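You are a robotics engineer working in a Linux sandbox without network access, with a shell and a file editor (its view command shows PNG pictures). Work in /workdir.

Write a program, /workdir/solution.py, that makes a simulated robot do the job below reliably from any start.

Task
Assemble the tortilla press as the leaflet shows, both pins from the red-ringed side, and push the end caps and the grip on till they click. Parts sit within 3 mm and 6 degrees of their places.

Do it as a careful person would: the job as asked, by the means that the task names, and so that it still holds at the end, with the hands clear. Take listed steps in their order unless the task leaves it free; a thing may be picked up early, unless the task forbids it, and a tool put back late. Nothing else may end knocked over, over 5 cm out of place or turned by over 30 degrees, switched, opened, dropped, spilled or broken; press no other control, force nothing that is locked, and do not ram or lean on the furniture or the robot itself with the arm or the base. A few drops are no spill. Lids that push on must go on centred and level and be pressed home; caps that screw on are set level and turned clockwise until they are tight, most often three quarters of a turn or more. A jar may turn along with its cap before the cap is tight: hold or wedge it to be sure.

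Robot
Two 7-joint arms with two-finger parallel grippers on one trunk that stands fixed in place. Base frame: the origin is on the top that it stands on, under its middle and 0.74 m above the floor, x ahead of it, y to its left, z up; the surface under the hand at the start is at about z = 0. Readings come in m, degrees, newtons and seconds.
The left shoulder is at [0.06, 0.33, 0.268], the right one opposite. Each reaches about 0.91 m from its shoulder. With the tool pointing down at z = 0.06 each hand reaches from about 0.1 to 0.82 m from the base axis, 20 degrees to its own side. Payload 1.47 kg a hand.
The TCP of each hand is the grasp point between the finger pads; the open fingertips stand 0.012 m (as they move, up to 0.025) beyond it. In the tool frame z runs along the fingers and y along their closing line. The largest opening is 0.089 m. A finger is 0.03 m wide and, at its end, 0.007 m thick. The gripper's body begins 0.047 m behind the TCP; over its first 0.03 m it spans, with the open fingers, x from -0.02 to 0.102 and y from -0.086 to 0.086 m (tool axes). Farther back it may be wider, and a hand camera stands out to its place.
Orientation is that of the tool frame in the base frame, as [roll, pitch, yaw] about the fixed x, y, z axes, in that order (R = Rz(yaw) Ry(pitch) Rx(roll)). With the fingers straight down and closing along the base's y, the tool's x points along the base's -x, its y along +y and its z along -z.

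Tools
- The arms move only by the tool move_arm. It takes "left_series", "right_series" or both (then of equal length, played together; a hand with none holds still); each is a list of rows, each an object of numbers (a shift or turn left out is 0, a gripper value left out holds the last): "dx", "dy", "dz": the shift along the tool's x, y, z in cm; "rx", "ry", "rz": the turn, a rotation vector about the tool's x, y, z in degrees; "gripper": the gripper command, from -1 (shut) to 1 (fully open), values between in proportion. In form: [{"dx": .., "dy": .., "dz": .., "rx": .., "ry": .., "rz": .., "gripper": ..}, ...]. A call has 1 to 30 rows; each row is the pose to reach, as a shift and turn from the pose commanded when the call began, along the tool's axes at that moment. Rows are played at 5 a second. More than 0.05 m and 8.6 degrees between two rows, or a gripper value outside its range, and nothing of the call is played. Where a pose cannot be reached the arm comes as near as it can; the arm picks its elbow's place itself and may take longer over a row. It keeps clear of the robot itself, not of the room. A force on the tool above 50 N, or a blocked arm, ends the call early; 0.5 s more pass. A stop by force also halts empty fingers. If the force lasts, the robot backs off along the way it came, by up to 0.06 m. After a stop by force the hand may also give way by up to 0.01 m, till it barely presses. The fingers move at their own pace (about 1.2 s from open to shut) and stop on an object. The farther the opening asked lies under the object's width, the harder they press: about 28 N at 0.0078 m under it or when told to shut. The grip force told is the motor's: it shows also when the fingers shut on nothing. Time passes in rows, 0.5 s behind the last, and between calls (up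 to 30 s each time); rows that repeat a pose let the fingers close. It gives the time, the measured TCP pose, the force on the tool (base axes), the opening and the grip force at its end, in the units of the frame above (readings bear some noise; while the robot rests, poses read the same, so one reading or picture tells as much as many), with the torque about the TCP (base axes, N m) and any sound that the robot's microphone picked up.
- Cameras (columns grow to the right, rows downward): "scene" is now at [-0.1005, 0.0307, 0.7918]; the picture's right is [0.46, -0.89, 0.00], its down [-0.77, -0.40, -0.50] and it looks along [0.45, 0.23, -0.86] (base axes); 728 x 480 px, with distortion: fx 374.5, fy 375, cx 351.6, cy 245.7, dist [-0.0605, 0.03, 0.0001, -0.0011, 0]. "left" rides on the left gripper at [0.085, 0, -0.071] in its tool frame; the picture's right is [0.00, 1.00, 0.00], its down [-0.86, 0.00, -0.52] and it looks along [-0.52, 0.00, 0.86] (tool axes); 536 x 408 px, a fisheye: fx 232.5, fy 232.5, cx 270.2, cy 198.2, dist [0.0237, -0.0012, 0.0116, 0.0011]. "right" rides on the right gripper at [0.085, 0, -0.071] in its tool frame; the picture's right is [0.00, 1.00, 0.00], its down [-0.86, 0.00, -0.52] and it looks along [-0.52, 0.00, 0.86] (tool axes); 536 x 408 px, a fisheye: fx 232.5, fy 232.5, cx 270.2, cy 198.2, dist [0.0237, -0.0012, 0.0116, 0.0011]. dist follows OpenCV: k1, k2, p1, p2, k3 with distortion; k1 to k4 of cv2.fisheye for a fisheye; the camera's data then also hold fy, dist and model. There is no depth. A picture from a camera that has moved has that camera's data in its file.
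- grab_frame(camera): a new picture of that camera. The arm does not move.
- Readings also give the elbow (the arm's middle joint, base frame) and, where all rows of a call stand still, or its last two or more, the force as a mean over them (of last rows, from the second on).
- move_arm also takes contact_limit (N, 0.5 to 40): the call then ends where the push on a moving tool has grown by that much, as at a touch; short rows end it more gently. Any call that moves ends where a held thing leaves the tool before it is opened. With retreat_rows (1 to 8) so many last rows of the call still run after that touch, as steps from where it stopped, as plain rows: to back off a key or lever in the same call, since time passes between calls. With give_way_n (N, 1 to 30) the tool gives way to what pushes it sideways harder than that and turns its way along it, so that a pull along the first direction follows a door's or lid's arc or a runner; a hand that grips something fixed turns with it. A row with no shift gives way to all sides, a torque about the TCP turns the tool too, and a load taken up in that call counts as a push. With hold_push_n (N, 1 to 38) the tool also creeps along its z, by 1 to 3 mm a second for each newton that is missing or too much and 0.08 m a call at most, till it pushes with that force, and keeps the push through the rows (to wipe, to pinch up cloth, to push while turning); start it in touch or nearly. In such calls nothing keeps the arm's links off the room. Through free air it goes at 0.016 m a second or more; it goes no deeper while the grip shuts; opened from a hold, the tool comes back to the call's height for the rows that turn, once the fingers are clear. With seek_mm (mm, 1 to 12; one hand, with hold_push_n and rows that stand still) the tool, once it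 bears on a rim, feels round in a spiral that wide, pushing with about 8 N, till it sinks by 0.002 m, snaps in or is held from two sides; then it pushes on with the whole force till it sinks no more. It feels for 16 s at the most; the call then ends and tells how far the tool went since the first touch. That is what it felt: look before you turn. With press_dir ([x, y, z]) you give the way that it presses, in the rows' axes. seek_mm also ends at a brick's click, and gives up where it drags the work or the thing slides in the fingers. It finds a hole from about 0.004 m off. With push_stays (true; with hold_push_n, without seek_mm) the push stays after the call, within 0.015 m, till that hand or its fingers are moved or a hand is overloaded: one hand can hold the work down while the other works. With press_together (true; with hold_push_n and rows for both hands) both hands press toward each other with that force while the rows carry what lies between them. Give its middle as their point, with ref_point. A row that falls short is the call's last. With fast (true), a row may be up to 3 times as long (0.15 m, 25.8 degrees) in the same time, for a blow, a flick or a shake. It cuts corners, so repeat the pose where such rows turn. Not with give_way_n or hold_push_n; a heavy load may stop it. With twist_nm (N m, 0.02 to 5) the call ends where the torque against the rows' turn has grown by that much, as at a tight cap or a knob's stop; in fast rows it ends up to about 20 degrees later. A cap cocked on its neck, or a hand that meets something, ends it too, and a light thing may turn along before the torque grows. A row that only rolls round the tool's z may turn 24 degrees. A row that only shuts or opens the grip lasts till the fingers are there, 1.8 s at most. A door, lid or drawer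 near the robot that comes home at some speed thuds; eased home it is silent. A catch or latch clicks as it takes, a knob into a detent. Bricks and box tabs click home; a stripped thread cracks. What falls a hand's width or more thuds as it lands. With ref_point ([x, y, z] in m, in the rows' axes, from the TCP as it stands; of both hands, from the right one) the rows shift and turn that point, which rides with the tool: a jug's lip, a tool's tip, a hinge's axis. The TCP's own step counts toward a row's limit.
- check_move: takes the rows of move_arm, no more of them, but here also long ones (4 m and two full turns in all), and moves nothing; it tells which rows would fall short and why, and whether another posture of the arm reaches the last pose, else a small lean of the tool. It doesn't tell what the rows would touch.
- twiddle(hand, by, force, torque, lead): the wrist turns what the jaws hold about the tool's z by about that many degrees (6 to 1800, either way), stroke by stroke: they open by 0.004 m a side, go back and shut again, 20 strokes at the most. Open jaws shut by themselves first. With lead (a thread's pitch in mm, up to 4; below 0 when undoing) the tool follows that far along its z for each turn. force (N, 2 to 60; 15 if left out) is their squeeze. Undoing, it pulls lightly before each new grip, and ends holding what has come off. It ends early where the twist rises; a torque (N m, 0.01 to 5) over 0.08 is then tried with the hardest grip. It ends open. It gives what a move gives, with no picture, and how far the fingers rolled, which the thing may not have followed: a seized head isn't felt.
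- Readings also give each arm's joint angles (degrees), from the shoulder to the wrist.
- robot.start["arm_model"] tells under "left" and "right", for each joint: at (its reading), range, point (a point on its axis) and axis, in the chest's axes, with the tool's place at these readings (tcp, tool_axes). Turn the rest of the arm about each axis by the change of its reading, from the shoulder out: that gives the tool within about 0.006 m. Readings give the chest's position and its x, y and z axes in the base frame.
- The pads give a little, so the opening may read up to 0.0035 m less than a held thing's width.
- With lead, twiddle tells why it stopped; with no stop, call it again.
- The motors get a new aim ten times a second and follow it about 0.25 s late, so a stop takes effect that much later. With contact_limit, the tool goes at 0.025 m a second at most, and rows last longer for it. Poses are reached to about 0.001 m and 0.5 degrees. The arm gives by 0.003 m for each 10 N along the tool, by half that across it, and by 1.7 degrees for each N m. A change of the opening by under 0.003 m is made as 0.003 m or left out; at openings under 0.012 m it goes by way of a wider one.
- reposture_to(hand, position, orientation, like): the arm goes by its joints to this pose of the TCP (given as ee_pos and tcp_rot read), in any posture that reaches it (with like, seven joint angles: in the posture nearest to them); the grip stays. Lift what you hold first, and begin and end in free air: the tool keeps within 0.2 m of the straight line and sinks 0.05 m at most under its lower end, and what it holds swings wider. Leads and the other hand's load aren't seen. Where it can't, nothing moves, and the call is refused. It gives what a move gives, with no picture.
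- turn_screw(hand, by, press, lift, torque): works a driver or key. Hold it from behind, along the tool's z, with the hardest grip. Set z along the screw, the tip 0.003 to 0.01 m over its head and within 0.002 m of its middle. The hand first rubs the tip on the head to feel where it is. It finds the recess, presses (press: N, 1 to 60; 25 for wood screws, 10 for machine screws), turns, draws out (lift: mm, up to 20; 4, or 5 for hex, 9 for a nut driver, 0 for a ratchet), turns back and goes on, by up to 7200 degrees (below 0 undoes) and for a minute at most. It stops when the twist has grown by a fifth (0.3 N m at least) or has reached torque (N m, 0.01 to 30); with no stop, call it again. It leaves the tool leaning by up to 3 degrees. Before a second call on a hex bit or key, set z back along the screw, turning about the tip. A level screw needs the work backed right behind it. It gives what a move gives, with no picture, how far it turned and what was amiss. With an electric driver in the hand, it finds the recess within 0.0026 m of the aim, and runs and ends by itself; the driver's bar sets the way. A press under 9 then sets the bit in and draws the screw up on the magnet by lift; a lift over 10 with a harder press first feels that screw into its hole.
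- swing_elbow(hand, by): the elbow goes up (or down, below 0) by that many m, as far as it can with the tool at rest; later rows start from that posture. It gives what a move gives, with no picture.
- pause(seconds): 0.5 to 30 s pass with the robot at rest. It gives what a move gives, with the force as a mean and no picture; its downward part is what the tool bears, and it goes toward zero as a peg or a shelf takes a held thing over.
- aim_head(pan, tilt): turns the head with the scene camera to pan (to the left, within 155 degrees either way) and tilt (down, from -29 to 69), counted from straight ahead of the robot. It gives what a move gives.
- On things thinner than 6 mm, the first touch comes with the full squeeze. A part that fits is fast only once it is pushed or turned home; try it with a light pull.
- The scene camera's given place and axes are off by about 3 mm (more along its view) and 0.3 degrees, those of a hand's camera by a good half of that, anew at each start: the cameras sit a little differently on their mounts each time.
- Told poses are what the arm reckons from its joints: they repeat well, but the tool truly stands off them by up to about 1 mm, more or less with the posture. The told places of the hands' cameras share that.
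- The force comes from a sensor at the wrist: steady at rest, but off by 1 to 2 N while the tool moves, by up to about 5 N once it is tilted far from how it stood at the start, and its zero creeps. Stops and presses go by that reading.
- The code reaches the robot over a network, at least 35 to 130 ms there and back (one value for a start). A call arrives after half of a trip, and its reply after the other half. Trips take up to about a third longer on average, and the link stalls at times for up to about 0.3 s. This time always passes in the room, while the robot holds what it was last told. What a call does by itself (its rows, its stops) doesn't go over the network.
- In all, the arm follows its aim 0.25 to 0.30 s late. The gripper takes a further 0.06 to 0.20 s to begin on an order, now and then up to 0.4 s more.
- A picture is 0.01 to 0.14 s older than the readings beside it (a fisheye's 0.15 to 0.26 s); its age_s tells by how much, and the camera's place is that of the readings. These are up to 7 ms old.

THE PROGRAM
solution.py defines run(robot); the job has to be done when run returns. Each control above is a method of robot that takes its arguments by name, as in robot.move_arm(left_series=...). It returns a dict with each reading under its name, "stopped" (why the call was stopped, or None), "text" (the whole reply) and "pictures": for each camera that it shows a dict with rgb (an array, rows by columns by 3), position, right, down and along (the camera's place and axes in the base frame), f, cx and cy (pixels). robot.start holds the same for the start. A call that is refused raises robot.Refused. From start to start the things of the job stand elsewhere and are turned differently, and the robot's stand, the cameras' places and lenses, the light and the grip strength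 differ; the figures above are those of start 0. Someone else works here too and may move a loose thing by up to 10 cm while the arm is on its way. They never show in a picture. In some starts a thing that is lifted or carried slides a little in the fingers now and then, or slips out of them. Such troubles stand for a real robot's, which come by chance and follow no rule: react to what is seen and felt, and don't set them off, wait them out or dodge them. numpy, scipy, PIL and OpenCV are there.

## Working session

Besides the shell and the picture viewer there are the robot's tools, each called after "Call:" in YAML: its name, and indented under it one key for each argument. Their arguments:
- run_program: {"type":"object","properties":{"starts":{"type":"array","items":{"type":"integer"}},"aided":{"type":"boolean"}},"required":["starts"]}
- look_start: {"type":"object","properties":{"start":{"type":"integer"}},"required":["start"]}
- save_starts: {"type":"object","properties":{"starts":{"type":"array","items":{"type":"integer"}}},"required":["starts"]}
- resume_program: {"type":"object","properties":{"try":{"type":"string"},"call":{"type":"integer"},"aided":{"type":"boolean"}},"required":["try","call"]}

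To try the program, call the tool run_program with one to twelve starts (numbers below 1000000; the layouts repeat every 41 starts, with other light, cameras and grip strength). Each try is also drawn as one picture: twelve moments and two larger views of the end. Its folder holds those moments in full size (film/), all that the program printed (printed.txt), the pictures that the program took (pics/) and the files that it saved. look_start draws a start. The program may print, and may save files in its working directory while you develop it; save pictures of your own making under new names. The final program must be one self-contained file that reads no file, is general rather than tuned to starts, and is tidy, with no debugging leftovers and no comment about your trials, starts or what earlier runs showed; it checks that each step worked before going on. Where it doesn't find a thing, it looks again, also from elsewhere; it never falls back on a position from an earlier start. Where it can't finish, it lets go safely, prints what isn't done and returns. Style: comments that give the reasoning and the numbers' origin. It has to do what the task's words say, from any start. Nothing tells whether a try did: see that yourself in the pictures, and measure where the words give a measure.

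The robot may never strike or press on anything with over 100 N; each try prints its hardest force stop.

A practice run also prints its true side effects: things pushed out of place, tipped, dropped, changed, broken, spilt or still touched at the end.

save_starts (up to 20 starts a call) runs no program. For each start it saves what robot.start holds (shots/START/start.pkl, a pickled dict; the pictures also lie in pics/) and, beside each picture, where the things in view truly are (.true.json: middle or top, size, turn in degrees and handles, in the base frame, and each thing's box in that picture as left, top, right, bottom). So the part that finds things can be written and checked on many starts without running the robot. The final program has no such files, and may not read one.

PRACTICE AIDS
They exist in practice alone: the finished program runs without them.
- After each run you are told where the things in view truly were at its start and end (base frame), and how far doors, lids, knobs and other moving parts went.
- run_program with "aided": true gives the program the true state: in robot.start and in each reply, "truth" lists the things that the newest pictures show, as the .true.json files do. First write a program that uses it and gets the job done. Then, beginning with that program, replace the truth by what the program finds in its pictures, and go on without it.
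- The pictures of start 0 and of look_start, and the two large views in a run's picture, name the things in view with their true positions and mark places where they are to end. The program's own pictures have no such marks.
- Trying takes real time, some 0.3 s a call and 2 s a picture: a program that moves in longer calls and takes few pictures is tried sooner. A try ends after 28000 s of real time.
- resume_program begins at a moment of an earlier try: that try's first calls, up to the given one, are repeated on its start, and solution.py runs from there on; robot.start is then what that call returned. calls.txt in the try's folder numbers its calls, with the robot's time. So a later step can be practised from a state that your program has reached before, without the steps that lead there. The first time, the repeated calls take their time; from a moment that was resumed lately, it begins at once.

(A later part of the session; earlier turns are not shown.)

```bash
cd /workdir && cat src/c_parts.py src/g_room.py
```

```text
# ----------------------------------------------------------------------------
# The parts (mm, measured by fitting these shapes to close pictures)
# The press's frame: origin on the table under the dish's middle, x to the red rings,
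# y to the tall ears. Pins, caps and the grip have their x along their axis.
# ----------------------------------------------------------------------------

HINGE = (0, -115, 38)       # middle of the plate's hinge
PIVOT = (0, 115, 61)        # middle of the lever's hinge


def mouths(centre, faces, radius):
    return [e for x, side in faces for e in mark(ring("x", centre, x, radius, 16), (side, 0, 0), True)]


def base_shape():
    solids = [lathe("z", (0, 0, 0), [(15.5, 88), (25.5, 88)], "metal", 72),
              box((-22, 22), (-124.8, 124.8), (11.5, 22), "metal")]
    arc = np.radians(np.linspace(12, 348, 60))
    marks = mark(np.c_[80.2 * np.cos(arc), 80.2 * np.sin(arc), np.full(60, 25.5)], (0, 0, 1))
    for centre, inner in ((HINGE, 13), (PIVOT, 7)):
        _, y, z = centre
        solids += [lathe("x", centre, [(-22, 9.7), (-21, 10.7), (-inner - 1, 10.7), (-inner, 9.7)], "metal"),
                   lathe("x", centre, [(inner, 9.7), (inner + 1, 10.7), (19, 10.7)], "metal"),
                   lathe("x", centre, [(19, 10.6), (21.7, 10.6), (22.7, 9.6)], "red")]
        solids += [box((s * inner, s * 22), (y - 9.7, y + 9.7), (22, z - 4.6), "metal") for s in (1, -1)]
        marks += mouths(centre, ((22.7, 1), (-22, -1), (inner, -1), (-inner, 1)), 6)
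    return Shape(solids, marks, 2.0)


BASE = base_shape()
LINER = Shape([lathe("z", (0, 0, 0), [(0, 79.6), (3, 79.6)], "white", 72),
               box((70, 93), (-13, 13), (0, 3), "white"),
               box((92.3, 112.1), (-12.8, 12.8), (0, 20.5), "white")], (), 2.0)
PLATE = Shape([lathe("z", (0, 0, 0), [(0, 83.8), (4, 83.8)], "metal", 72),
               box((-7, 7), (-44.4, 59.3), (4, 25), "metal"),
               box((-11.3, 11.3), (-109, -70.2), (2.5, 14.6), "metal"),
               lathe("x", (0, -114.6, 11.5), [(-11.3, 8.6), (-10.3, 9.6), (10.3, 9.6), (11.3, 8.6)], "metal")],
              (), 2.0)
# The bar's end at the eye is the one crisp edge across the lever, so it counts three times.
LEVER = Shape([box((-5.7, 5.7), (-173.8, -5.3), (-7.5, 7.5), "metal"),
               lathe("x", (0, 0, 0), [(-5.7, 7.4), (-4.9, 8.2), (4.9, 8.2), (5.7, 7.4)], "bright"),
               lathe("y", (0, 0, 0), [(-234, 3.5), (-229.5, 5.5), (-173.8, 5.5)], "metal")],
              mouths((0, 0, 0), ((5.7, 1), (-5.7, -1)), 5) + 2 * mark([(-5, -5.3, 7.5), (5, -5.3, 7.5)], UP), 2.0)
PIN = Shape([lathe("x", (0, 0, 0), [(0, 10), (16, 10), (17, 9)], "red"),
             lathe("x", (0, 0, 0), [(-60, 1.2), (-54, 3.7), (0, 3.7)], "bright")], (), 1.5)
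CAP = Shape([lathe("x", (0, 0, 0), [(-18, 8.2), (-16, 10.2), (0, 10.2)], "black", 24, False)], (), 1.0)
GRIP = Shape([lathe("x", (0, 0, 0), [(-74.8, 7.3), (-68.5, 11.2), (0, 11.2)], "black", 24, False)], (), 1.5)


def leaflet_shape(margin):
    """The leaflet leans back on a stand; its origin is under its middle, with y pointing away from its face."""
    return Shape([Solid([[(x, -94 - margin, 0), (x, 96.5 + margin, 0), (x, 58 + margin, 265 + margin),
                          (x, 54 - margin, 265 + margin)] for x in (-210 - margin, 210 + margin)], "white")], (), 6.0)


LEAFLET = leaflet_shape(0)


# ----------------------------------------------------------------------------
# The things, how they are gripped, and the room that they leave for the arms
# ----------------------------------------------------------------------------

class Mishap(Exception):
    """A step went wrong in a way that another attempt may put right."""


def grasps(point, yaws, leans, depth, width):
    """Tool poses in a part's frame (mm), with the camera towards each of the yaws.

    The 30 mm wide pads reach `depth` below the point and, at the height of the part's flank,
    15 mm ahead of it, however they lean. That keeps them off the table and off the ears."""
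    result = []
    for yaw, lean in itertools.product(yaws, leans):
        leaning, angle, rise = upright((0, 0, 0), 0, lean), np.radians(abs(lean)), depth + 4.5
        corner = apply(leaning, (np.copysign(15, lean), 0, fingertip(width * MM) / MM))
        ahead = rise * np.tan(angle) if lean >= 0 else min(rise / np.tan(angle), 30 * np.cos(angle))
        tcp = np.array([15 - ahead, 0, -depth]) - corner
        result.append(pose(np.array(point) * MM) @ turn("z", yaw) @ pose(tcp * MM) @ leaning)
    return result


class Kind:
    """A sort of part. `stances` are the ways it lies, first that on the bare table; `level` is the height
    of its outline and `width` what the jaws read on it. With the `fitting` grasps the camera sees the end
    that has to go in; the `other` ones only serve to lay it somewhere handier."""

    def __init__(self, name, shape, colour=NOT_WOOD, stances=(np.eye(4),), level=0, width=0, fitting=(), other=()):
        self.name, self.shape, self.colour, self.stances = name, shape, colour, stances
        self.level, self.width = level * MM, width * MM
        self.fitting, self.grasps = list(fitting), list(fitting) + list(other)
        self.opening = self.width + 14 * MM
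        # The middle of what shows in its colour, about which it is turned in a search.
        shown = np.vstack([s.corners for s in shape.solids if colour != RED or s.tone == "red"])
        self.middle = (shown.min(0) + shown.max(0)) / 2 * (1, 1, 0)
        self.size = np.ptp(shown, axis=0)[:2].min()

    def lying(self, x, y, yaw, stance=0):
        T = self.stances[stance]
        return flat(x, y, yaw) @ moved(T, -apply(T, self.middle) * (1, 1, 0))

    def turned(self, T, degrees):
        """T turned round on the spot."""
        spot = pose(apply(T, self.middle))
        return spot @ turn("z", degrees) @ inv(spot) @ T


FORWARD, LEANS = (0, 12, 24, 35), (0, 12, -12, 24, -24, 35, -35)
BASES = Kind("base", BASE, level=24)
LINERS = Kind("liner", LINER, NOT_WOOD, [shift()], 3, 26, grasps((102, 0, 13), [180], LEANS, 8, 26),
              grasps((102, 0, 13), [0], LEANS, 8, 26))
# The plate weighs 5 N, so it is gripped over its centre of mass, 8 mm towards the lug.
PLATES = Kind("plate", PLATE, NOT_WOOD, [shift()], 4, 15.9, grasps((0, -8, 15), [-90, 90], LEANS, 8, 16))
LEVERS = Kind("lever", LEVER, NOT_WOOD, [shift(z=0.008)], 10, 12,
              grasps((0, -80, 0), [90], (0, 12, -12, 24, 35), 5, 12),
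              [G for y in (-80, -130) for G in grasps((0, y, 0), [90, -90], FORWARD, 5, 12)])
# A pin lies level on its rest; on the table its tip sinks.
PINS = Kind("pin", PIN, RED, [shift(z=0.01) @ turn("y", -6.6), shift(z=0.0195)], 16, 19.3,
            grasps((17.5, 0, 0), [180], LEANS, 13, 20) + grasps((17.5, 0, 0), [180], FORWARD, 7.5, 20),
            grasps((9, 0, 0), [0], FORWARD, 7.5, 20))
# A cap lies with its mouth a little lowered.
CAPS = Kind("cap", CAP, BLACK, [shift(z=0.0097) @ turn("y", 3)], 10, 20.2,
            grasps((-17.5, 0, 0), [0], FORWARD, 6.5, 21), grasps((-9, 0, 0), [0, 90, 180, -90], FORWARD, 7, 21))
GRIPS = Kind("grip", GRIP, BLACK, [shift(z=0.011)], 11, 22, grasps((-50, 0, 0), [0], (0, 12, -12, 24), 8, 21),
             grasps((-37, 0, 0), [0, 180], FORWARD, 8, 21))
LARGE = (LINERS, PLATES, LEVERS)
# The leaflet is only seen from afar, to some 5 mm, so the arms take it for larger.
LEAFLETS = Kind("leaflet", leaflet_shape(8))
# The wooden rest under the pins, from the middle between their heads.
RESTS = Kind("pin rest", Shape([box((-53, -3), (-50, 50), (0, 22), "wood")], (), 10))


class Thing:
    """Something on the table, or riding on a carrier: a hand, or the base."""

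    def __init__(self, kind, T=None):
        self.kind, self.name, self.shape = kind, kind.name, kind.shape
        self.carrier, self.offset = None, T
        # Whether it was seen from close by; whether it is on its way to its seat; where it was taken from.
        self.inspected, self.bound, self.home = False, False, None

    @property
    def pose(self):
        return self.offset if self.carrier is None else self.carrier.pose @ self.offset

    @property
    def middle(self):
        return apply(self.pose, self.kind.middle)

    def put(self, T, carrier=None):
        self.carrier, self.offset = carrier, T if carrier is None else inv(carrier.pose) @ T


def ramp(value, enough):
    """0 where there is enough, rising to 1 where there is nothing."""
    return np.clip(1 - value / enough, 0, None) ** 2


class Room:
    BESIDE = 0.22       # what stands beside the table (a stove) may be this high

    def __init__(self):
        self.table, self.missed = None, {side: [] for side in SHOULDER}
        self.leaflet, self.rest, self.base = Thing(LEAFLETS), Thing(RESTS), Thing(BASES)
        self.parts = [Thing(kind) for kind in (LINERS, PLATES, LEVERS, GRIPS, PINS, PINS, CAPS, CAPS)]

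    @property
    def things(self):
        return [t for t in [self.leaflet, self.rest, self.base] + self.parts if t.offset is not None]

    @property
    def press(self):
        return [self.base] + [part for part in self.parts if part.carrier is self.base]

    @property
    def riders(self):
        return [(part.shape, part.offset) for part in self.press[1:]]

    @property
    def standing(self):
        return [t for t in self.things if t.carrier in (None, self.base)]

    @contextlib.contextmanager
    def supposing(self):
        """Things that are moved in thought within this go back afterwards."""
        states = [(thing, thing.carrier, thing.offset) for thing in self.things]
        try:
            yield
        finally:
            for thing, carrier, offset in states:
                thing.carrier, thing.offset = carrier, offset

    def distance(self, points, but=()):
        """How far points on the table are from its edge, the robot's feet and the things on it."""
        fixed = [(COLUMN, shift(*shoulder[:2])) for shoulder in SHOULDER.values()] + [(POLE, np.eye(4))]
        fixed += [(t.shape, t.pose) for t in self.standing if t not in but]
        return np.min([self.table.inside(points)] + [s.distance(apply(inv(T), points), 0.06) for s, T in fixed], 0)

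    def settled(self, part, T):
        """How a large part that is let down flat at T comes to rest: with its middle as low as the table
        and the press allow. The lever is too narrow to tell how it rolls."""
        pivot, heights = T @ pose(part.kind.middle), np.arange(75) * MM
        points = apply(T, part.shape.hull)
        probes = points[:, None] * (1, 1, 0) + heights[:, None] * UP
        filled = np.any([t.shape.distance(apply(inv(t.pose), probes), MM) <= 0 for t in self.press if t is not part], 0)
        # Each point rises by the middle's rise and by the two slopes times its arms.
        arms = np.c_[np.ones(len(points)), apply(inv(pivot), points)[:, :2]]
        roll = 0 if part.kind is LEVERS else 0.5
        rise, along_x, along_y = optimize.linprog((1, 0, 0), -arms, points[:, 2] - (filled * heights).max(1),
                                                  bounds=((0, None), (-roll, roll), (-0.5, 0.5))).x
        return pivot @ pose(rise * UP, from_rotvec((along_y, -along_x, 0))) @ pose(-part.kind.middle)

    def clearance(self, posture, touching=(), load=None):
        """Per pose, the narrowest gap round the arm. Fingers may come close to the table and to the
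        `touching` things."""
        middles, radii = posture.balls()
        if load is not None:
            hull = apply(load.offset, load.shape.hull) @ posture.poses[:, :3, :3].transpose(0, 2, 1)
            middles = np.concatenate([hull + posture.poses[:, None, :3, 3], middles], 1)
            radii = np.r_[np.zeros(hull.shape[1]), radii]
        tips = len(radii) - ARM_BALLS + FINGER_BALLS
        hand = len(radii) - ARM_BALLS + HAND_BALLS
        gaps = middles[..., 2] - radii
        gaps[:, :tips][gaps[:, :tips] > 1.5 * MM] = np.inf
        beside = np.maximum(self.table.inside(middles[:, :hand]), middles[:, :hand, 2] - self.BESIDE)
        gaps[:, :hand] = np.minimum(gaps[:, :hand], beside - radii[:hand])
        gaps = np.minimum(gaps, self.table.from_wall(middles) - radii)
        # The robot keeps an arm 130 mm from the middle of the other's shoulder.
        for shoulder in SHOULDER.values():
            if shoulder is not posture.shoulder:
                gaps = np.minimum(gaps, np.linalg.norm(middles - shoulder, axis=-1) - radii - 0.127)
        solids = [(COLUMN, shift(*s[:2]), slice(hand if s is posture.shoulder else None)) for s in SHOULDER.values()]
        solids += [(POLE, np.eye(4), slice(None))]
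        solids += [(t.shape, t.pose, slice(tips if t in touching else 0, None)) for t in self.standing]
        for shape, T, balls in solids:
            away = shape.distance(apply(inv(T), middles[:, balls]), radii[balls] + 0.03) - radii[balls]
            gaps[:, balls] = np.minimum(gaps[:, balls], away)
        return gaps.min(1)

    def strain(self, side, poses, opening, touching=()):
        """Per pose, how awkward it is: 0 if easy, about 1 at some limit, infinite beyond it."""
        shape, poses = np.shape(poses)[:-2], np.reshape(poses, (-1, 4, 4))
        posture = Posture(side, poses, opening)
        slack, cost = posture.slack(), np.full(len(poses), np.inf)
        able = slack > 0
        if able.any():
            free = self.clearance(Posture(side, poses[able], opening), touching) - 3 * MM
            cost[able] = np.where(free > 0, ramp(free, 0.014), np.inf)
        # Where the arm has failed to get once, it is sent again only for want of another way.
        for T in self.missed[side]:
            cost += 4 * ((np.linalg.norm(poses[:, :3, 3] - T[:3, 3], axis=1) < 0.03)
                         & (np.sum(poses[:, :3, :3] * T[:3, :3], (1, 2)) > 1 + 2 * np.cos(np.radians(10))))
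        # The last joint ends at 175 degrees; beyond it the elbow has to swing out.
        return (cost + ramp(slack, 0.03) + ramp(180 - np.abs(posture.roll), 25)).reshape(shape)
```

```bash
cd /workdir && sed -n 140,345p runs/027_start68/trace.txt | cut -c1-220
```

```text
   #217 t=351.4 l lim=4 F=[-0.2, 0.4, 1.2] w=0.0208 TOUCH
   lowered to -0.3
#219 t=354.0 pick pin right lean 0 at (262.4 179.0 38.5 | 0.0 0.0 -132.5)
   #226 track pin True 0.98/0.97/0.98 n=41 d=(-1.0 -0.4 0.0 | 0.0 0.0 0.1)
   #227 t=370.3 r lim=6 F=[-0.4, 0.0, 0.0] w=0.0332 
   #230 t=376.5 r lim=8 F=[-0.3, 0.0, -0.1] w=0.0192 
#231 t=377.9 present right
   #233 track pin held True 0.90/0.91/0.96 n=47 d=(0.8 -0.1 0.2 | 0.0 0.7 0.1)
   #233 track base True 0.91/0.91/0.91 n=147 d=(-0.4 -0.5 -0.0 | 0.0 0.0 0.1)
   #234 t=382.7 r lim=5 F=[-0.2, 0.1, -0.1] w=0.0192 
   #235 track pin held True 0.78/0.78/0.77 n=47 d=(0.1 -0.0 -0.1 | 0.0 0.0 -0.0)
   #235 track base True 0.89/0.89/0.89 n=114 d=(0.4 0.2 0.0 | 0.0 0.0 -0.1)
   #236 t=384.3 r lim=5 F=[-0.5, 0.0, -0.2] w=0.0192 
   #237 t=388.7 r lim=5 F=[-2.9, -3.0, 1.5] w=0.0192 
   short by -0.1
   #240 track base True 0.77/0.77/0.77 n=254 d=(-0.3 -0.3 -0.0 | 0.0 0.0 0.1)
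   #240 track pin True 0.89/0.89/0.88 n=30 d=(-1.0 0.2 -0.1 | 0.0 0.0 -0.3)
   seated pin True (-1.0 0.2 -0.1 | 0.0 0.0 -0.3)
#240 t=391.7 pick cap left lean 12 at (120.4 -94.6 9.7 | 0.0 3.0 -113.9)
   #248 track cap True 0.99/0.99/0.99 n=39 d=(1.0 -0.4 0.1 | 0.0 0.0 -0.7)
   #249 t=409.2 l lim=6 F=[-0.3, 0.3, 0.7] w=0.0344 
#252 t=412.8 present left
   #256 track cap held True 0.97/0.97/1.00 n=25 d=(-0.3 0.0 0.7 | 0.0 -0.0 0.0)
   #256 track base True 0.94/0.94/0.94 n=154 d=(-0.2 0.5 0.0 | 0.0 0.0 -0.1)
   #257 t=421.8 l lim=5 F=[-0.2, 0.1, 0.5] w=0.0208 
   #258 track cap held True 0.99/0.99/0.99 n=19 d=(-0.1 0.0 -0.0 | -0.0 -0.0 0.0)
   #258 track base True 0.96/0.96/0.96 n=107 d=(0.4 0.2 0.0 | 0.0 0.0 -0.0)
   #259 t=423.3 l lim=5 F=[-0.4, 0.1, 0.4] w=0.0208 
   #260 t=425.3 l lim=5 F=[1.0, 1.6, 1.4] w=0.0208 
   short by 0.6
   #261 track pin True 0.29/0.48/0.40/0.48/0.91 n=65 d=(10.4 -0.2 -0.2 | 0.0 0.0 -0.0)
   #262 t=427.6 l lim=10 F=[-0.6, 0.1, 0.5] w=0.0208 
   #263 track pin True 0.98/0.98/0.98 n=41 d=(0.1 -0.4 -0.1 | 0.0 0.0 -0.0)
Mishap: the cap didn't go onto the pin
#263 t=427.6 recover 
   seated pin False (9.5 -0.4 -0.4 | 0.0 0.0 -0.3)
#264 t=429.3 recover 
#264 t=429.3 lay left
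   #269 track cap held True 1.00/1.00/1.00 n=25 d=(-0.1 -0.0 0.0 | 0.0 0.0 -0.0)
   #270 t=439.6 l lim=4 F=[-0.5, 0.4, 1.1] w=0.0208 TOUCH
   lowered to 0.6
#272 t=442.2 pick pin right lean 0 at (261.3 178.2 38.5 | 0.0 0.0 -133.4)
   #280 track pin True 0.96/0.96/0.96 n=44 d=(-0.7 0.0 0.0 | 0.0 0.0 0.2)
   #281 t=459.2 r lim=6 F=[-0.3, 0.3, 0.2] w=0.0332 
   #284 t=465.6 r lim=8 F=[-0.1, 0.0, 0.0] w=0.0192 
#285 t=467.0 present right
   #287 track pin held True 0.86/0.86/0.91 n=48 d=(0.6 -0.0 -1.3 | -0.0 0.5 -0.1)
   #287 track base True 0.90/0.90/0.90 n=148 d=(-0.1 -0.1 0.0 | 0.0 0.0 0.1)
   #288 t=471.7 r lim=5 F=[-0.4, 0.0, -0.2] w=0.0192 
   #289 track pin held True 0.77/0.78/0.81 n=48 d=(0.1 -0.2 -0.1 | 0.0 -0.0 0.2)
   #289 track base True 0.89/0.89/0.89 n=113 d=(0.3 0.0 -0.0 | 0.0 0.0 -0.0)
   #290 t=473.3 r lim=5 F=[-0.6, 0.0, -0.1] w=0.0192 
   #291 t=477.7 r lim=5 F=[-3.6, -2.9, -1.0] w=0.0192 
   short by -0.2
   #294 track base True 0.80/0.80/0.80 n=262 d=(-0.3 -0.6 0.0 | 0.0 0.0 0.0)
   #294 track pin True 0.91/0.91/0.91 n=29 d=(-0.9 0.1 -0.2 | 0.0 0.0 -0.2)
   seated pin True (-0.9 0.1 -0.2 | 0.0 0.0 -0.2)
#294 t=480.7 pick cap left lean 12 at (119.6 -95.4 9.7 | 0.0 3.0 -114.7)
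   #302 track cap True 1.00/1.00/1.00 n=39 d=(-0.7 0.3 -0.0 | 0.0 0.0 -0.0)
   #303 t=498.3 l lim=6 F=[-0.3, 0.2, 0.4] w=0.0344 
#306 t=501.7 present left
   #310 track cap held True 1.00/1.00/1.00 n=26 d=(-0.2 0.0 0.3 | -0.0 -0.0 0.0)
   #310 track base True 0.95/0.95/0.95 n=142 d=(0.4 0.7 -0.0 | 0.0 0.0 -0.1)
   #311 t=510.9 l lim=5 F=[-0.3, 0.4, 0.5] w=0.0208 
   #312 track cap held True 1.00/1.00/1.00 n=20 d=(-0.1 0.0 -0.0 | 0.0 -0.0 0.0)
   #312 track base True 0.96/0.96/0.96 n=111 d=(0.1 0.1 -0.0 | 0.0 0.0 -0.1)
   #313 t=512.5 l lim=5 F=[-0.3, 0.2, 0.4] w=0.0208 
   #314 t=514.6 l lim=5 F=[0.2, 0.8, 0.3] w=0.0208 TOUCH
   short by 1.6
   #315 track pin True 0.55/0.57/0.93 n=63 d=(2.6 -0.2 -0.3 | 0.0 0.0 -0.0)
   #318 track base True 0.94/0.94/0.95 n=207 d=(-0.5 0.0 -0.2 | 0.0 0.0 0.1)
   #318 track cap True 1.00/1.00/1.00 n=25 d=(0.4 0.1 -0.0 | 0.0 0.0 0.0)
   seated cap True (0.4 0.1 -0.0 | 0.0 0.0 0.0)
#318 t=517.4 click_cap pin cap
   #321 track base True 0.91/0.91/0.94 n=61 d=(-0.1 0.4 0.0 | 0.0 0.0 -0.1)
   #321 track pin True 1.00/1.00/1.00 n=36 d=(0.1 0.2 -0.1 | 0.0 0.0 -0.0)
   #321 track cap True 1.00/1.00/1.00 n=29 d=(-0.5 0.2 -0.1 | 0.0 0.0 0.0)
   #322 t=524.8 l lim=4 F=[-0.3, 0.0, 0.5] w=0.0888 
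   #323 t=530.4 l lim=None F=[-1.1, 1.0, 3.7] w=0.0812 heard=snap
#327 t=534.6 pick lever left lean 0 at (631.0 377.2 8.0 | 0.0 0.0 -136.6)
   #331 track lever True 0.95/0.95/0.95 n=169 d=(0.1 0.7 0.0 | 0.0 0.0 -0.1)
   #332 t=543.8 l lim=6 F=[-0.2, 0.0, 0.8] w=0.026 
#335 t=547.5 present left
   #339 track lever held True 0.61/0.61/0.68 n=101 d=(0.5 -1.5 -10.9 | -6.4 -0.0 -0.2)
   #339 track base True 0.86/0.85/0.85 n=200 d=(-0.3 -0.1 -0.0 | 0.0 0.0 0.1)
   #340 t=555.0 l lim=5 F=[-0.4, 0.1, -0.4] w=0.012 
   #341 track lever held True 0.65/0.65/0.65 n=107 d=(0.1 0.1 0.1 | -0.0 -0.0 0.1)
   #341 track base True 0.91/0.91/0.91 n=191 d=(0.3 -0.1 0.0 | 0.0 0.0 -0.0)
   #342 t=556.8 l lim=5 F=[-0.3, 0.2, -0.5] w=0.012 
   #343 t=558.5 l lim=4 F=[-0.1, 0.2, -0.5] w=0.012 TOUCH
   #344 t=560.0 l lim=4 F=[-0.2, 0.0, -0.9] w=0.012 TOUCH
   lowered to 5.1
   #345 t=561.8 l lim=10 F=[-0.2, 0.2, -0.6] w=0.012 
   #346 track lever held True 0.63/0.62/0.65 n=103 d=(0.2 0.1 0.1 | 0.0 -0.0 -0.3)
   #346 track base True 0.92/0.92/0.92 n=192 d=(-0.1 -0.0 -0.0 | 0.0 0.0 -0.0)
   #347 t=563.5 l lim=5 F=[-0.1, 0.2, -0.5] w=0.012 
   #348 t=565.3 l lim=4 F=[-0.4, 0.4, -0.4] w=0.012 TOUCH
   #349 t=566.5 l lim=4 F=[-1.5, 1.1, 0.5] w=0.012 TOUCH
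   lowered to 7.6
   #350 t=568.3 l lim=10 F=[-0.1, 0.1, -0.7] w=0.012 
   #351 track lever held True 0.64/0.64/0.64 n=101 d=(-0.0 -0.1 0.2 | 0.1 0.0 0.0)
   #351 track base True 0.91/0.91/0.90 n=202 d=(-0.2 0.2 0.0 | 0.0 0.0 -0.0)
   #352 t=570.0 l lim=5 F=[-0.1, 0.2, -0.6] w=0.012 
   #353 track lever held True 0.68/0.68/0.68 n=102 d=(0.2 -0.0 0.2 | 0.1 0.0 -0.2)
   #353 track base True 0.91/0.91/0.91 n=202 d=(0.2 -0.0 -0.0 | 0.0 0.0 0.0)
   #354 t=571.8 l lim=5 F=[-0.1, 0.0, -0.8] w=0.012 
   #355 t=573.7 l lim=4 F=[-0.4, 0.2, 0.4] w=0.012 TOUCH
   #356 t=574.9 l lim=4 F=[-0.1, 0.3, 0.9] w=0.012 TOUCH
   lowered to 6.4
   #357 t=576.7 l lim=10 F=[-0.5, 0.1, -0.6] w=0.012 
Mishap: the lever stopped above its seat
#357 t=576.7 recover 
#358 t=577.7 present left
   #360 track lever held True 0.65/0.65/0.66 n=103 d=(-0.2 0.0 0.1 | 0.0 0.0 0.2)
   #360 track base True 0.90/0.90/0.90 n=187 d=(0.2 -0.2 0.0 | 0.0 0.0 0.0)
   #361 t=581.5 l lim=5 F=[-0.2, 0.3, -0.7] w=0.012 
   #362 track lever held True 0.63/0.63/0.62 n=107 d=(-0.2 -0.0 -0.0 | -0.0 0.0 0.2)
   #362 track base True 0.90/0.90/0.90 n=197 d=(-0.2 0.0 0.0 | 0.0 0.0 0.0)
   #363 t=583.3 l lim=5 F=[-0.4, 0.4, -0.7] w=0.012 
   #364 t=585.1 l lim=4 F=[-0.4, 0.0, 0.1] w=0.012 TOUCH
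   #365 t=586.5 l lim=4 F=[-0.5, 0.1, 0.8] w=0.012 TOUCH
   lowered to 5.8
   #366 t=588.3 l lim=10 F=[-0.2, 0.0, -0.7] w=0.012 
   #367 track lever held True 0.62/0.62/0.61 n=106 d=(0.0 0.1 0.1 | -0.0 -0.0 0.1)
   #367 track base True 0.88/0.88/0.88 n=191 d=(0.1 -0.2 -0.1 | 0.0 0.0 0.0)
   #368 t=590.1 l lim=5 F=[-0.2, 0.2, -0.8] w=0.012 
   #369 t=591.9 l lim=4 F=[-0.8, 1.2, 0.0] w=0.012 TOUCH
   #370 t=593.0 l lim=4 F=[-0.7, 0.5, 0.7] w=0.012 TOUCH
   lowered to 8.5
   #371 t=594.8 l lim=10 F=[-0.3, 0.3, -0.7] w=0.012 
   #372 track lever held True 0.62/0.62/0.64 n=102 d=(0.1 -0.1 0.1 | 0.1 0.0 -0.2)
   #372 track base True 0.88/0.88/0.88 n=205 d=(-0.1 0.0 -0.0 | 0.0 0.0 0.0)
   #373 t=596.5 l lim=5 F=[-0.2, 0.1, -0.7] w=0.012 
   #374 track lever held True 0.66/0.67/0.68 n=100 d=(0.2 -0.0 0.2 | 0.1 0.0 -0.3)
   #374 track base True 0.91/0.91/0.91 n=202 d=(0.3 0.0 -0.1 | 0.0 0.0 -0.1)
   #375 t=598.3 l lim=5 F=[-0.3, 0.2, -0.9] w=0.012 
   #376 t=600.1 l lim=4 F=[0.1, 0.8, -0.7] w=0.012 TOUCH
   #377 t=601.4 l lim=4 F=[0.0, 0.1, 0.6] w=0.012 TOUCH
   lowered to 5.9
   #378 t=603.2 l lim=10 F=[-0.3, 0.3, -0.5] w=0.012 
Mishap: the lever stopped above its seat
#378 t=603.2 recover 
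#379 t=604.2 lay left
   #383 track lever held True 0.88/0.88/0.90 n=97 d=(-0.0 0.0 0.1 | 0.0 -0.0 -0.0)
   #384 t=613.7 l lim=4 F=[-0.1, 0.2, 1.4] w=0.012 TOUCH
   lowered to -2.0
#386 t=616.2 pick lever left lean 0 at (631.4 376.6 8.0 | 0.0 0.0 -136.7)
   #388 track lever True 0.95/0.95/0.95 n=169 d=(-1.0 1.2 0.0 | 0.0 0.0 0.5)
   #389 t=620.9 l lim=6 F=[-0.5, 0.1, 0.4] w=0.0264 
#392 t=624.5 present left
   #396 track lever held True 0.66/0.66/0.71 n=96 d=(0.4 0.1 0.1 | -0.1 -0.0 -0.2)
   #396 track base True 0.87/0.87/0.87 n=191 d=(-0.2 0.1 -0.0 | 0.0 0.0 0.1)
   #397 t=632.0 l lim=5 F=[-0.2, 0.0, -0.7] w=0.012 
   #398 track lever held True 0.62/0.62/0.69 n=95 d=(0.0 -0.3 0.4 | -2.6 -0.0 -0.1)
   #398 track base True 0.87/0.87/0.87 n=198 d=(0.0 0.1 0.0 | 0.0 0.0 -0.0)
   #399 t=633.7 l lim=5 F=[-0.5, 0.3, -0.6] w=0.012 
   #400 track lever held True 0.63/0.64/0.64 n=94 d=(0.0 0.0 0.1 | 0.1 -0.0 0.0)
   #400 track base True 0.87/0.87/0.87 n=202 d=(0.1 -0.1 0.0 | 0.0 0.0 0.0)
   #401 t=635.5 l lim=5 F=[-0.3, -0.1, -0.7] w=0.012 
   #402 t=637.3 l lim=4 F=[-0.4, 0.1, 0.7] w=0.012 TOUCH
   #403 t=638.8 l lim=4 F=[-0.4, 0.2, -0.6] w=0.012 TOUCH
   lowered to 6.0
   #404 t=640.6 l lim=10 F=[-0.4, 0.2, -0.8] w=0.012 
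   #405 track lever held True 0.68/0.69/0.68 n=95 d=(-0.0 0.1 -0.1 | -0.1 -0.0 0.0)
   #405 track base True 0.87/0.87/0.87 n=200 d=(-0.0 -0.0 -0.1 | 0.0 0.0 -0.0)
   #406 t=642.4 l lim=5 F=[-0.3, 0.1, -0.7] w=0.012 
   #407 t=643.6 l lim=4 F=[-0.4, 0.1, -0.6] w=0.012 TOUCH
   #408 t=644.8 l lim=4 F=[-0.5, 0.4, -0.7] w=0.012 TOUCH
   lowered to 14.3
   #409 t=646.2 l lim=10 F=[-0.4, 0.0, -0.5] w=0.012 
   #410 track lever held True 0.59/0.59/0.59 n=92 d=(0.0 -0.6 0.6 | 0.3 0.0 0.0)
   #410 track base True 0.86/0.86/0.86 n=204 d=(-0.0 -0.3 0.0 | 0.0 0.0 0.0)
   #411 t=648.2 l lim=5 F=[-0.3, 0.4, -0.7] w=0.012 
   #412 track lever held True 0.63/0.63/0.64 n=96 d=(0.2 -0.2 0.3 | 0.1 -0.0 -0.3)
   #412 track base True 0.88/0.88/0.88 n=207 d=(-0.0 0.2 -0.0 | 0.0 0.0 -0.1)
   #413 t=650.0 l lim=5 F=[-0.3, 0.0, -0.6] w=0.012 
   #414 t=651.5 l lim=4 F=[0.1, 0.9, -0.8] w=0.012 TOUCH
   #415 t=652.6 l lim=4 F=[1.3, 1.9, 0.0] w=0.012 TOUCH
   lowered to 12.7
   #416 t=654.0 l lim=10 F=[-0.4, 0.1, -0.5] w=0.012 
Mishap: the lever stopped above its seat
#416 t=654.0 recover 
#417 t=655.0 present left
   #419 track lever held True 0.59/0.59/0.59 n=93 d=(-0.3 -0.1 0.1 | 0.1 0.0 0.2)
   #419 track base True 0.90/0.90/0.90 n=196 d=(0.4 0.2 0.0 | 0.0 0.0 -0.1)
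   #420 t=658.0 l lim=5 F=[-0.5, 0.1, -0.8] w=0.012 
   #421 track lever held True 0.58/0.58/0.64 n=101 d=(0.0 -0.4 -2.7 | -0.9 -0.0 0.4)
   #421 track base True 0.89/0.89/0.89 n=204 d=(0.0 -0.1 0.0 | 0.0 0.0 0.0)
   #422 t=659.8 l lim=5 F=[-0.5, 0.0, -0.7] w=0.012 
   #423 t=661.4 l lim=4 F=[-0.6, -0.1, -0.7] w=0.012 TOUCH
   #424 t=662.4 l lim=4 F=[-0.6, 0.0, -0.7] w=0.012 TOUCH
   lowered to 9.2
   #425 t=664.0 l lim=10 F=[-0.6, 0.4, -0.7] w=0.012 
   #426 track lever held True 0.64/0.64/0.65 n=101 d=(-0.1 0.5 -0.2 | -0.1 0.0 0.1)
   #426 track base True 0.89/0.89/0.89 n=195 d=(-0.2 -0.9 -0.0 | 0.0 0.0 0.0)
   #427 t=665.6 l lim=5 F=[-0.6, 0.3, -0.6] w=0.012 
   #428 t=667.0 l lim=4 F=[-0.7, 0.2, -0.7] w=0.012 TOUCH
   #429 t=668.1 l lim=4 F=[-0.5, 0.4, -0.6] w=0.012 TOUCH
   lowered to 12.5
   #430 t=669.5 l lim=10 F=[-0.6, 0.2, -0.7] w=0.012 
   #431 track lever held True 0.61/0.62/0.62 n=101 d=(0.1 -0.4 0.3 | 0.1 -0.0 -0.1)
   #431 track base True 0.86/0.86/0.86 n=203 d=(0.2 0.8 0.0 | 0.0 0.0 0.0)
   #432 t=671.3 l lim=5 F=[-0.5, 0.2, -0.5] w=0.012 
   #433 t=672.9 l lim=4 F=[-0.3, 0.3, -0.5] w=0.012 TOUCH
   #434 t=674.0 l lim=4 F=[1.4, 1.4, -0.7] w=0.012 TOUCH
   lowered to 10.1
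```

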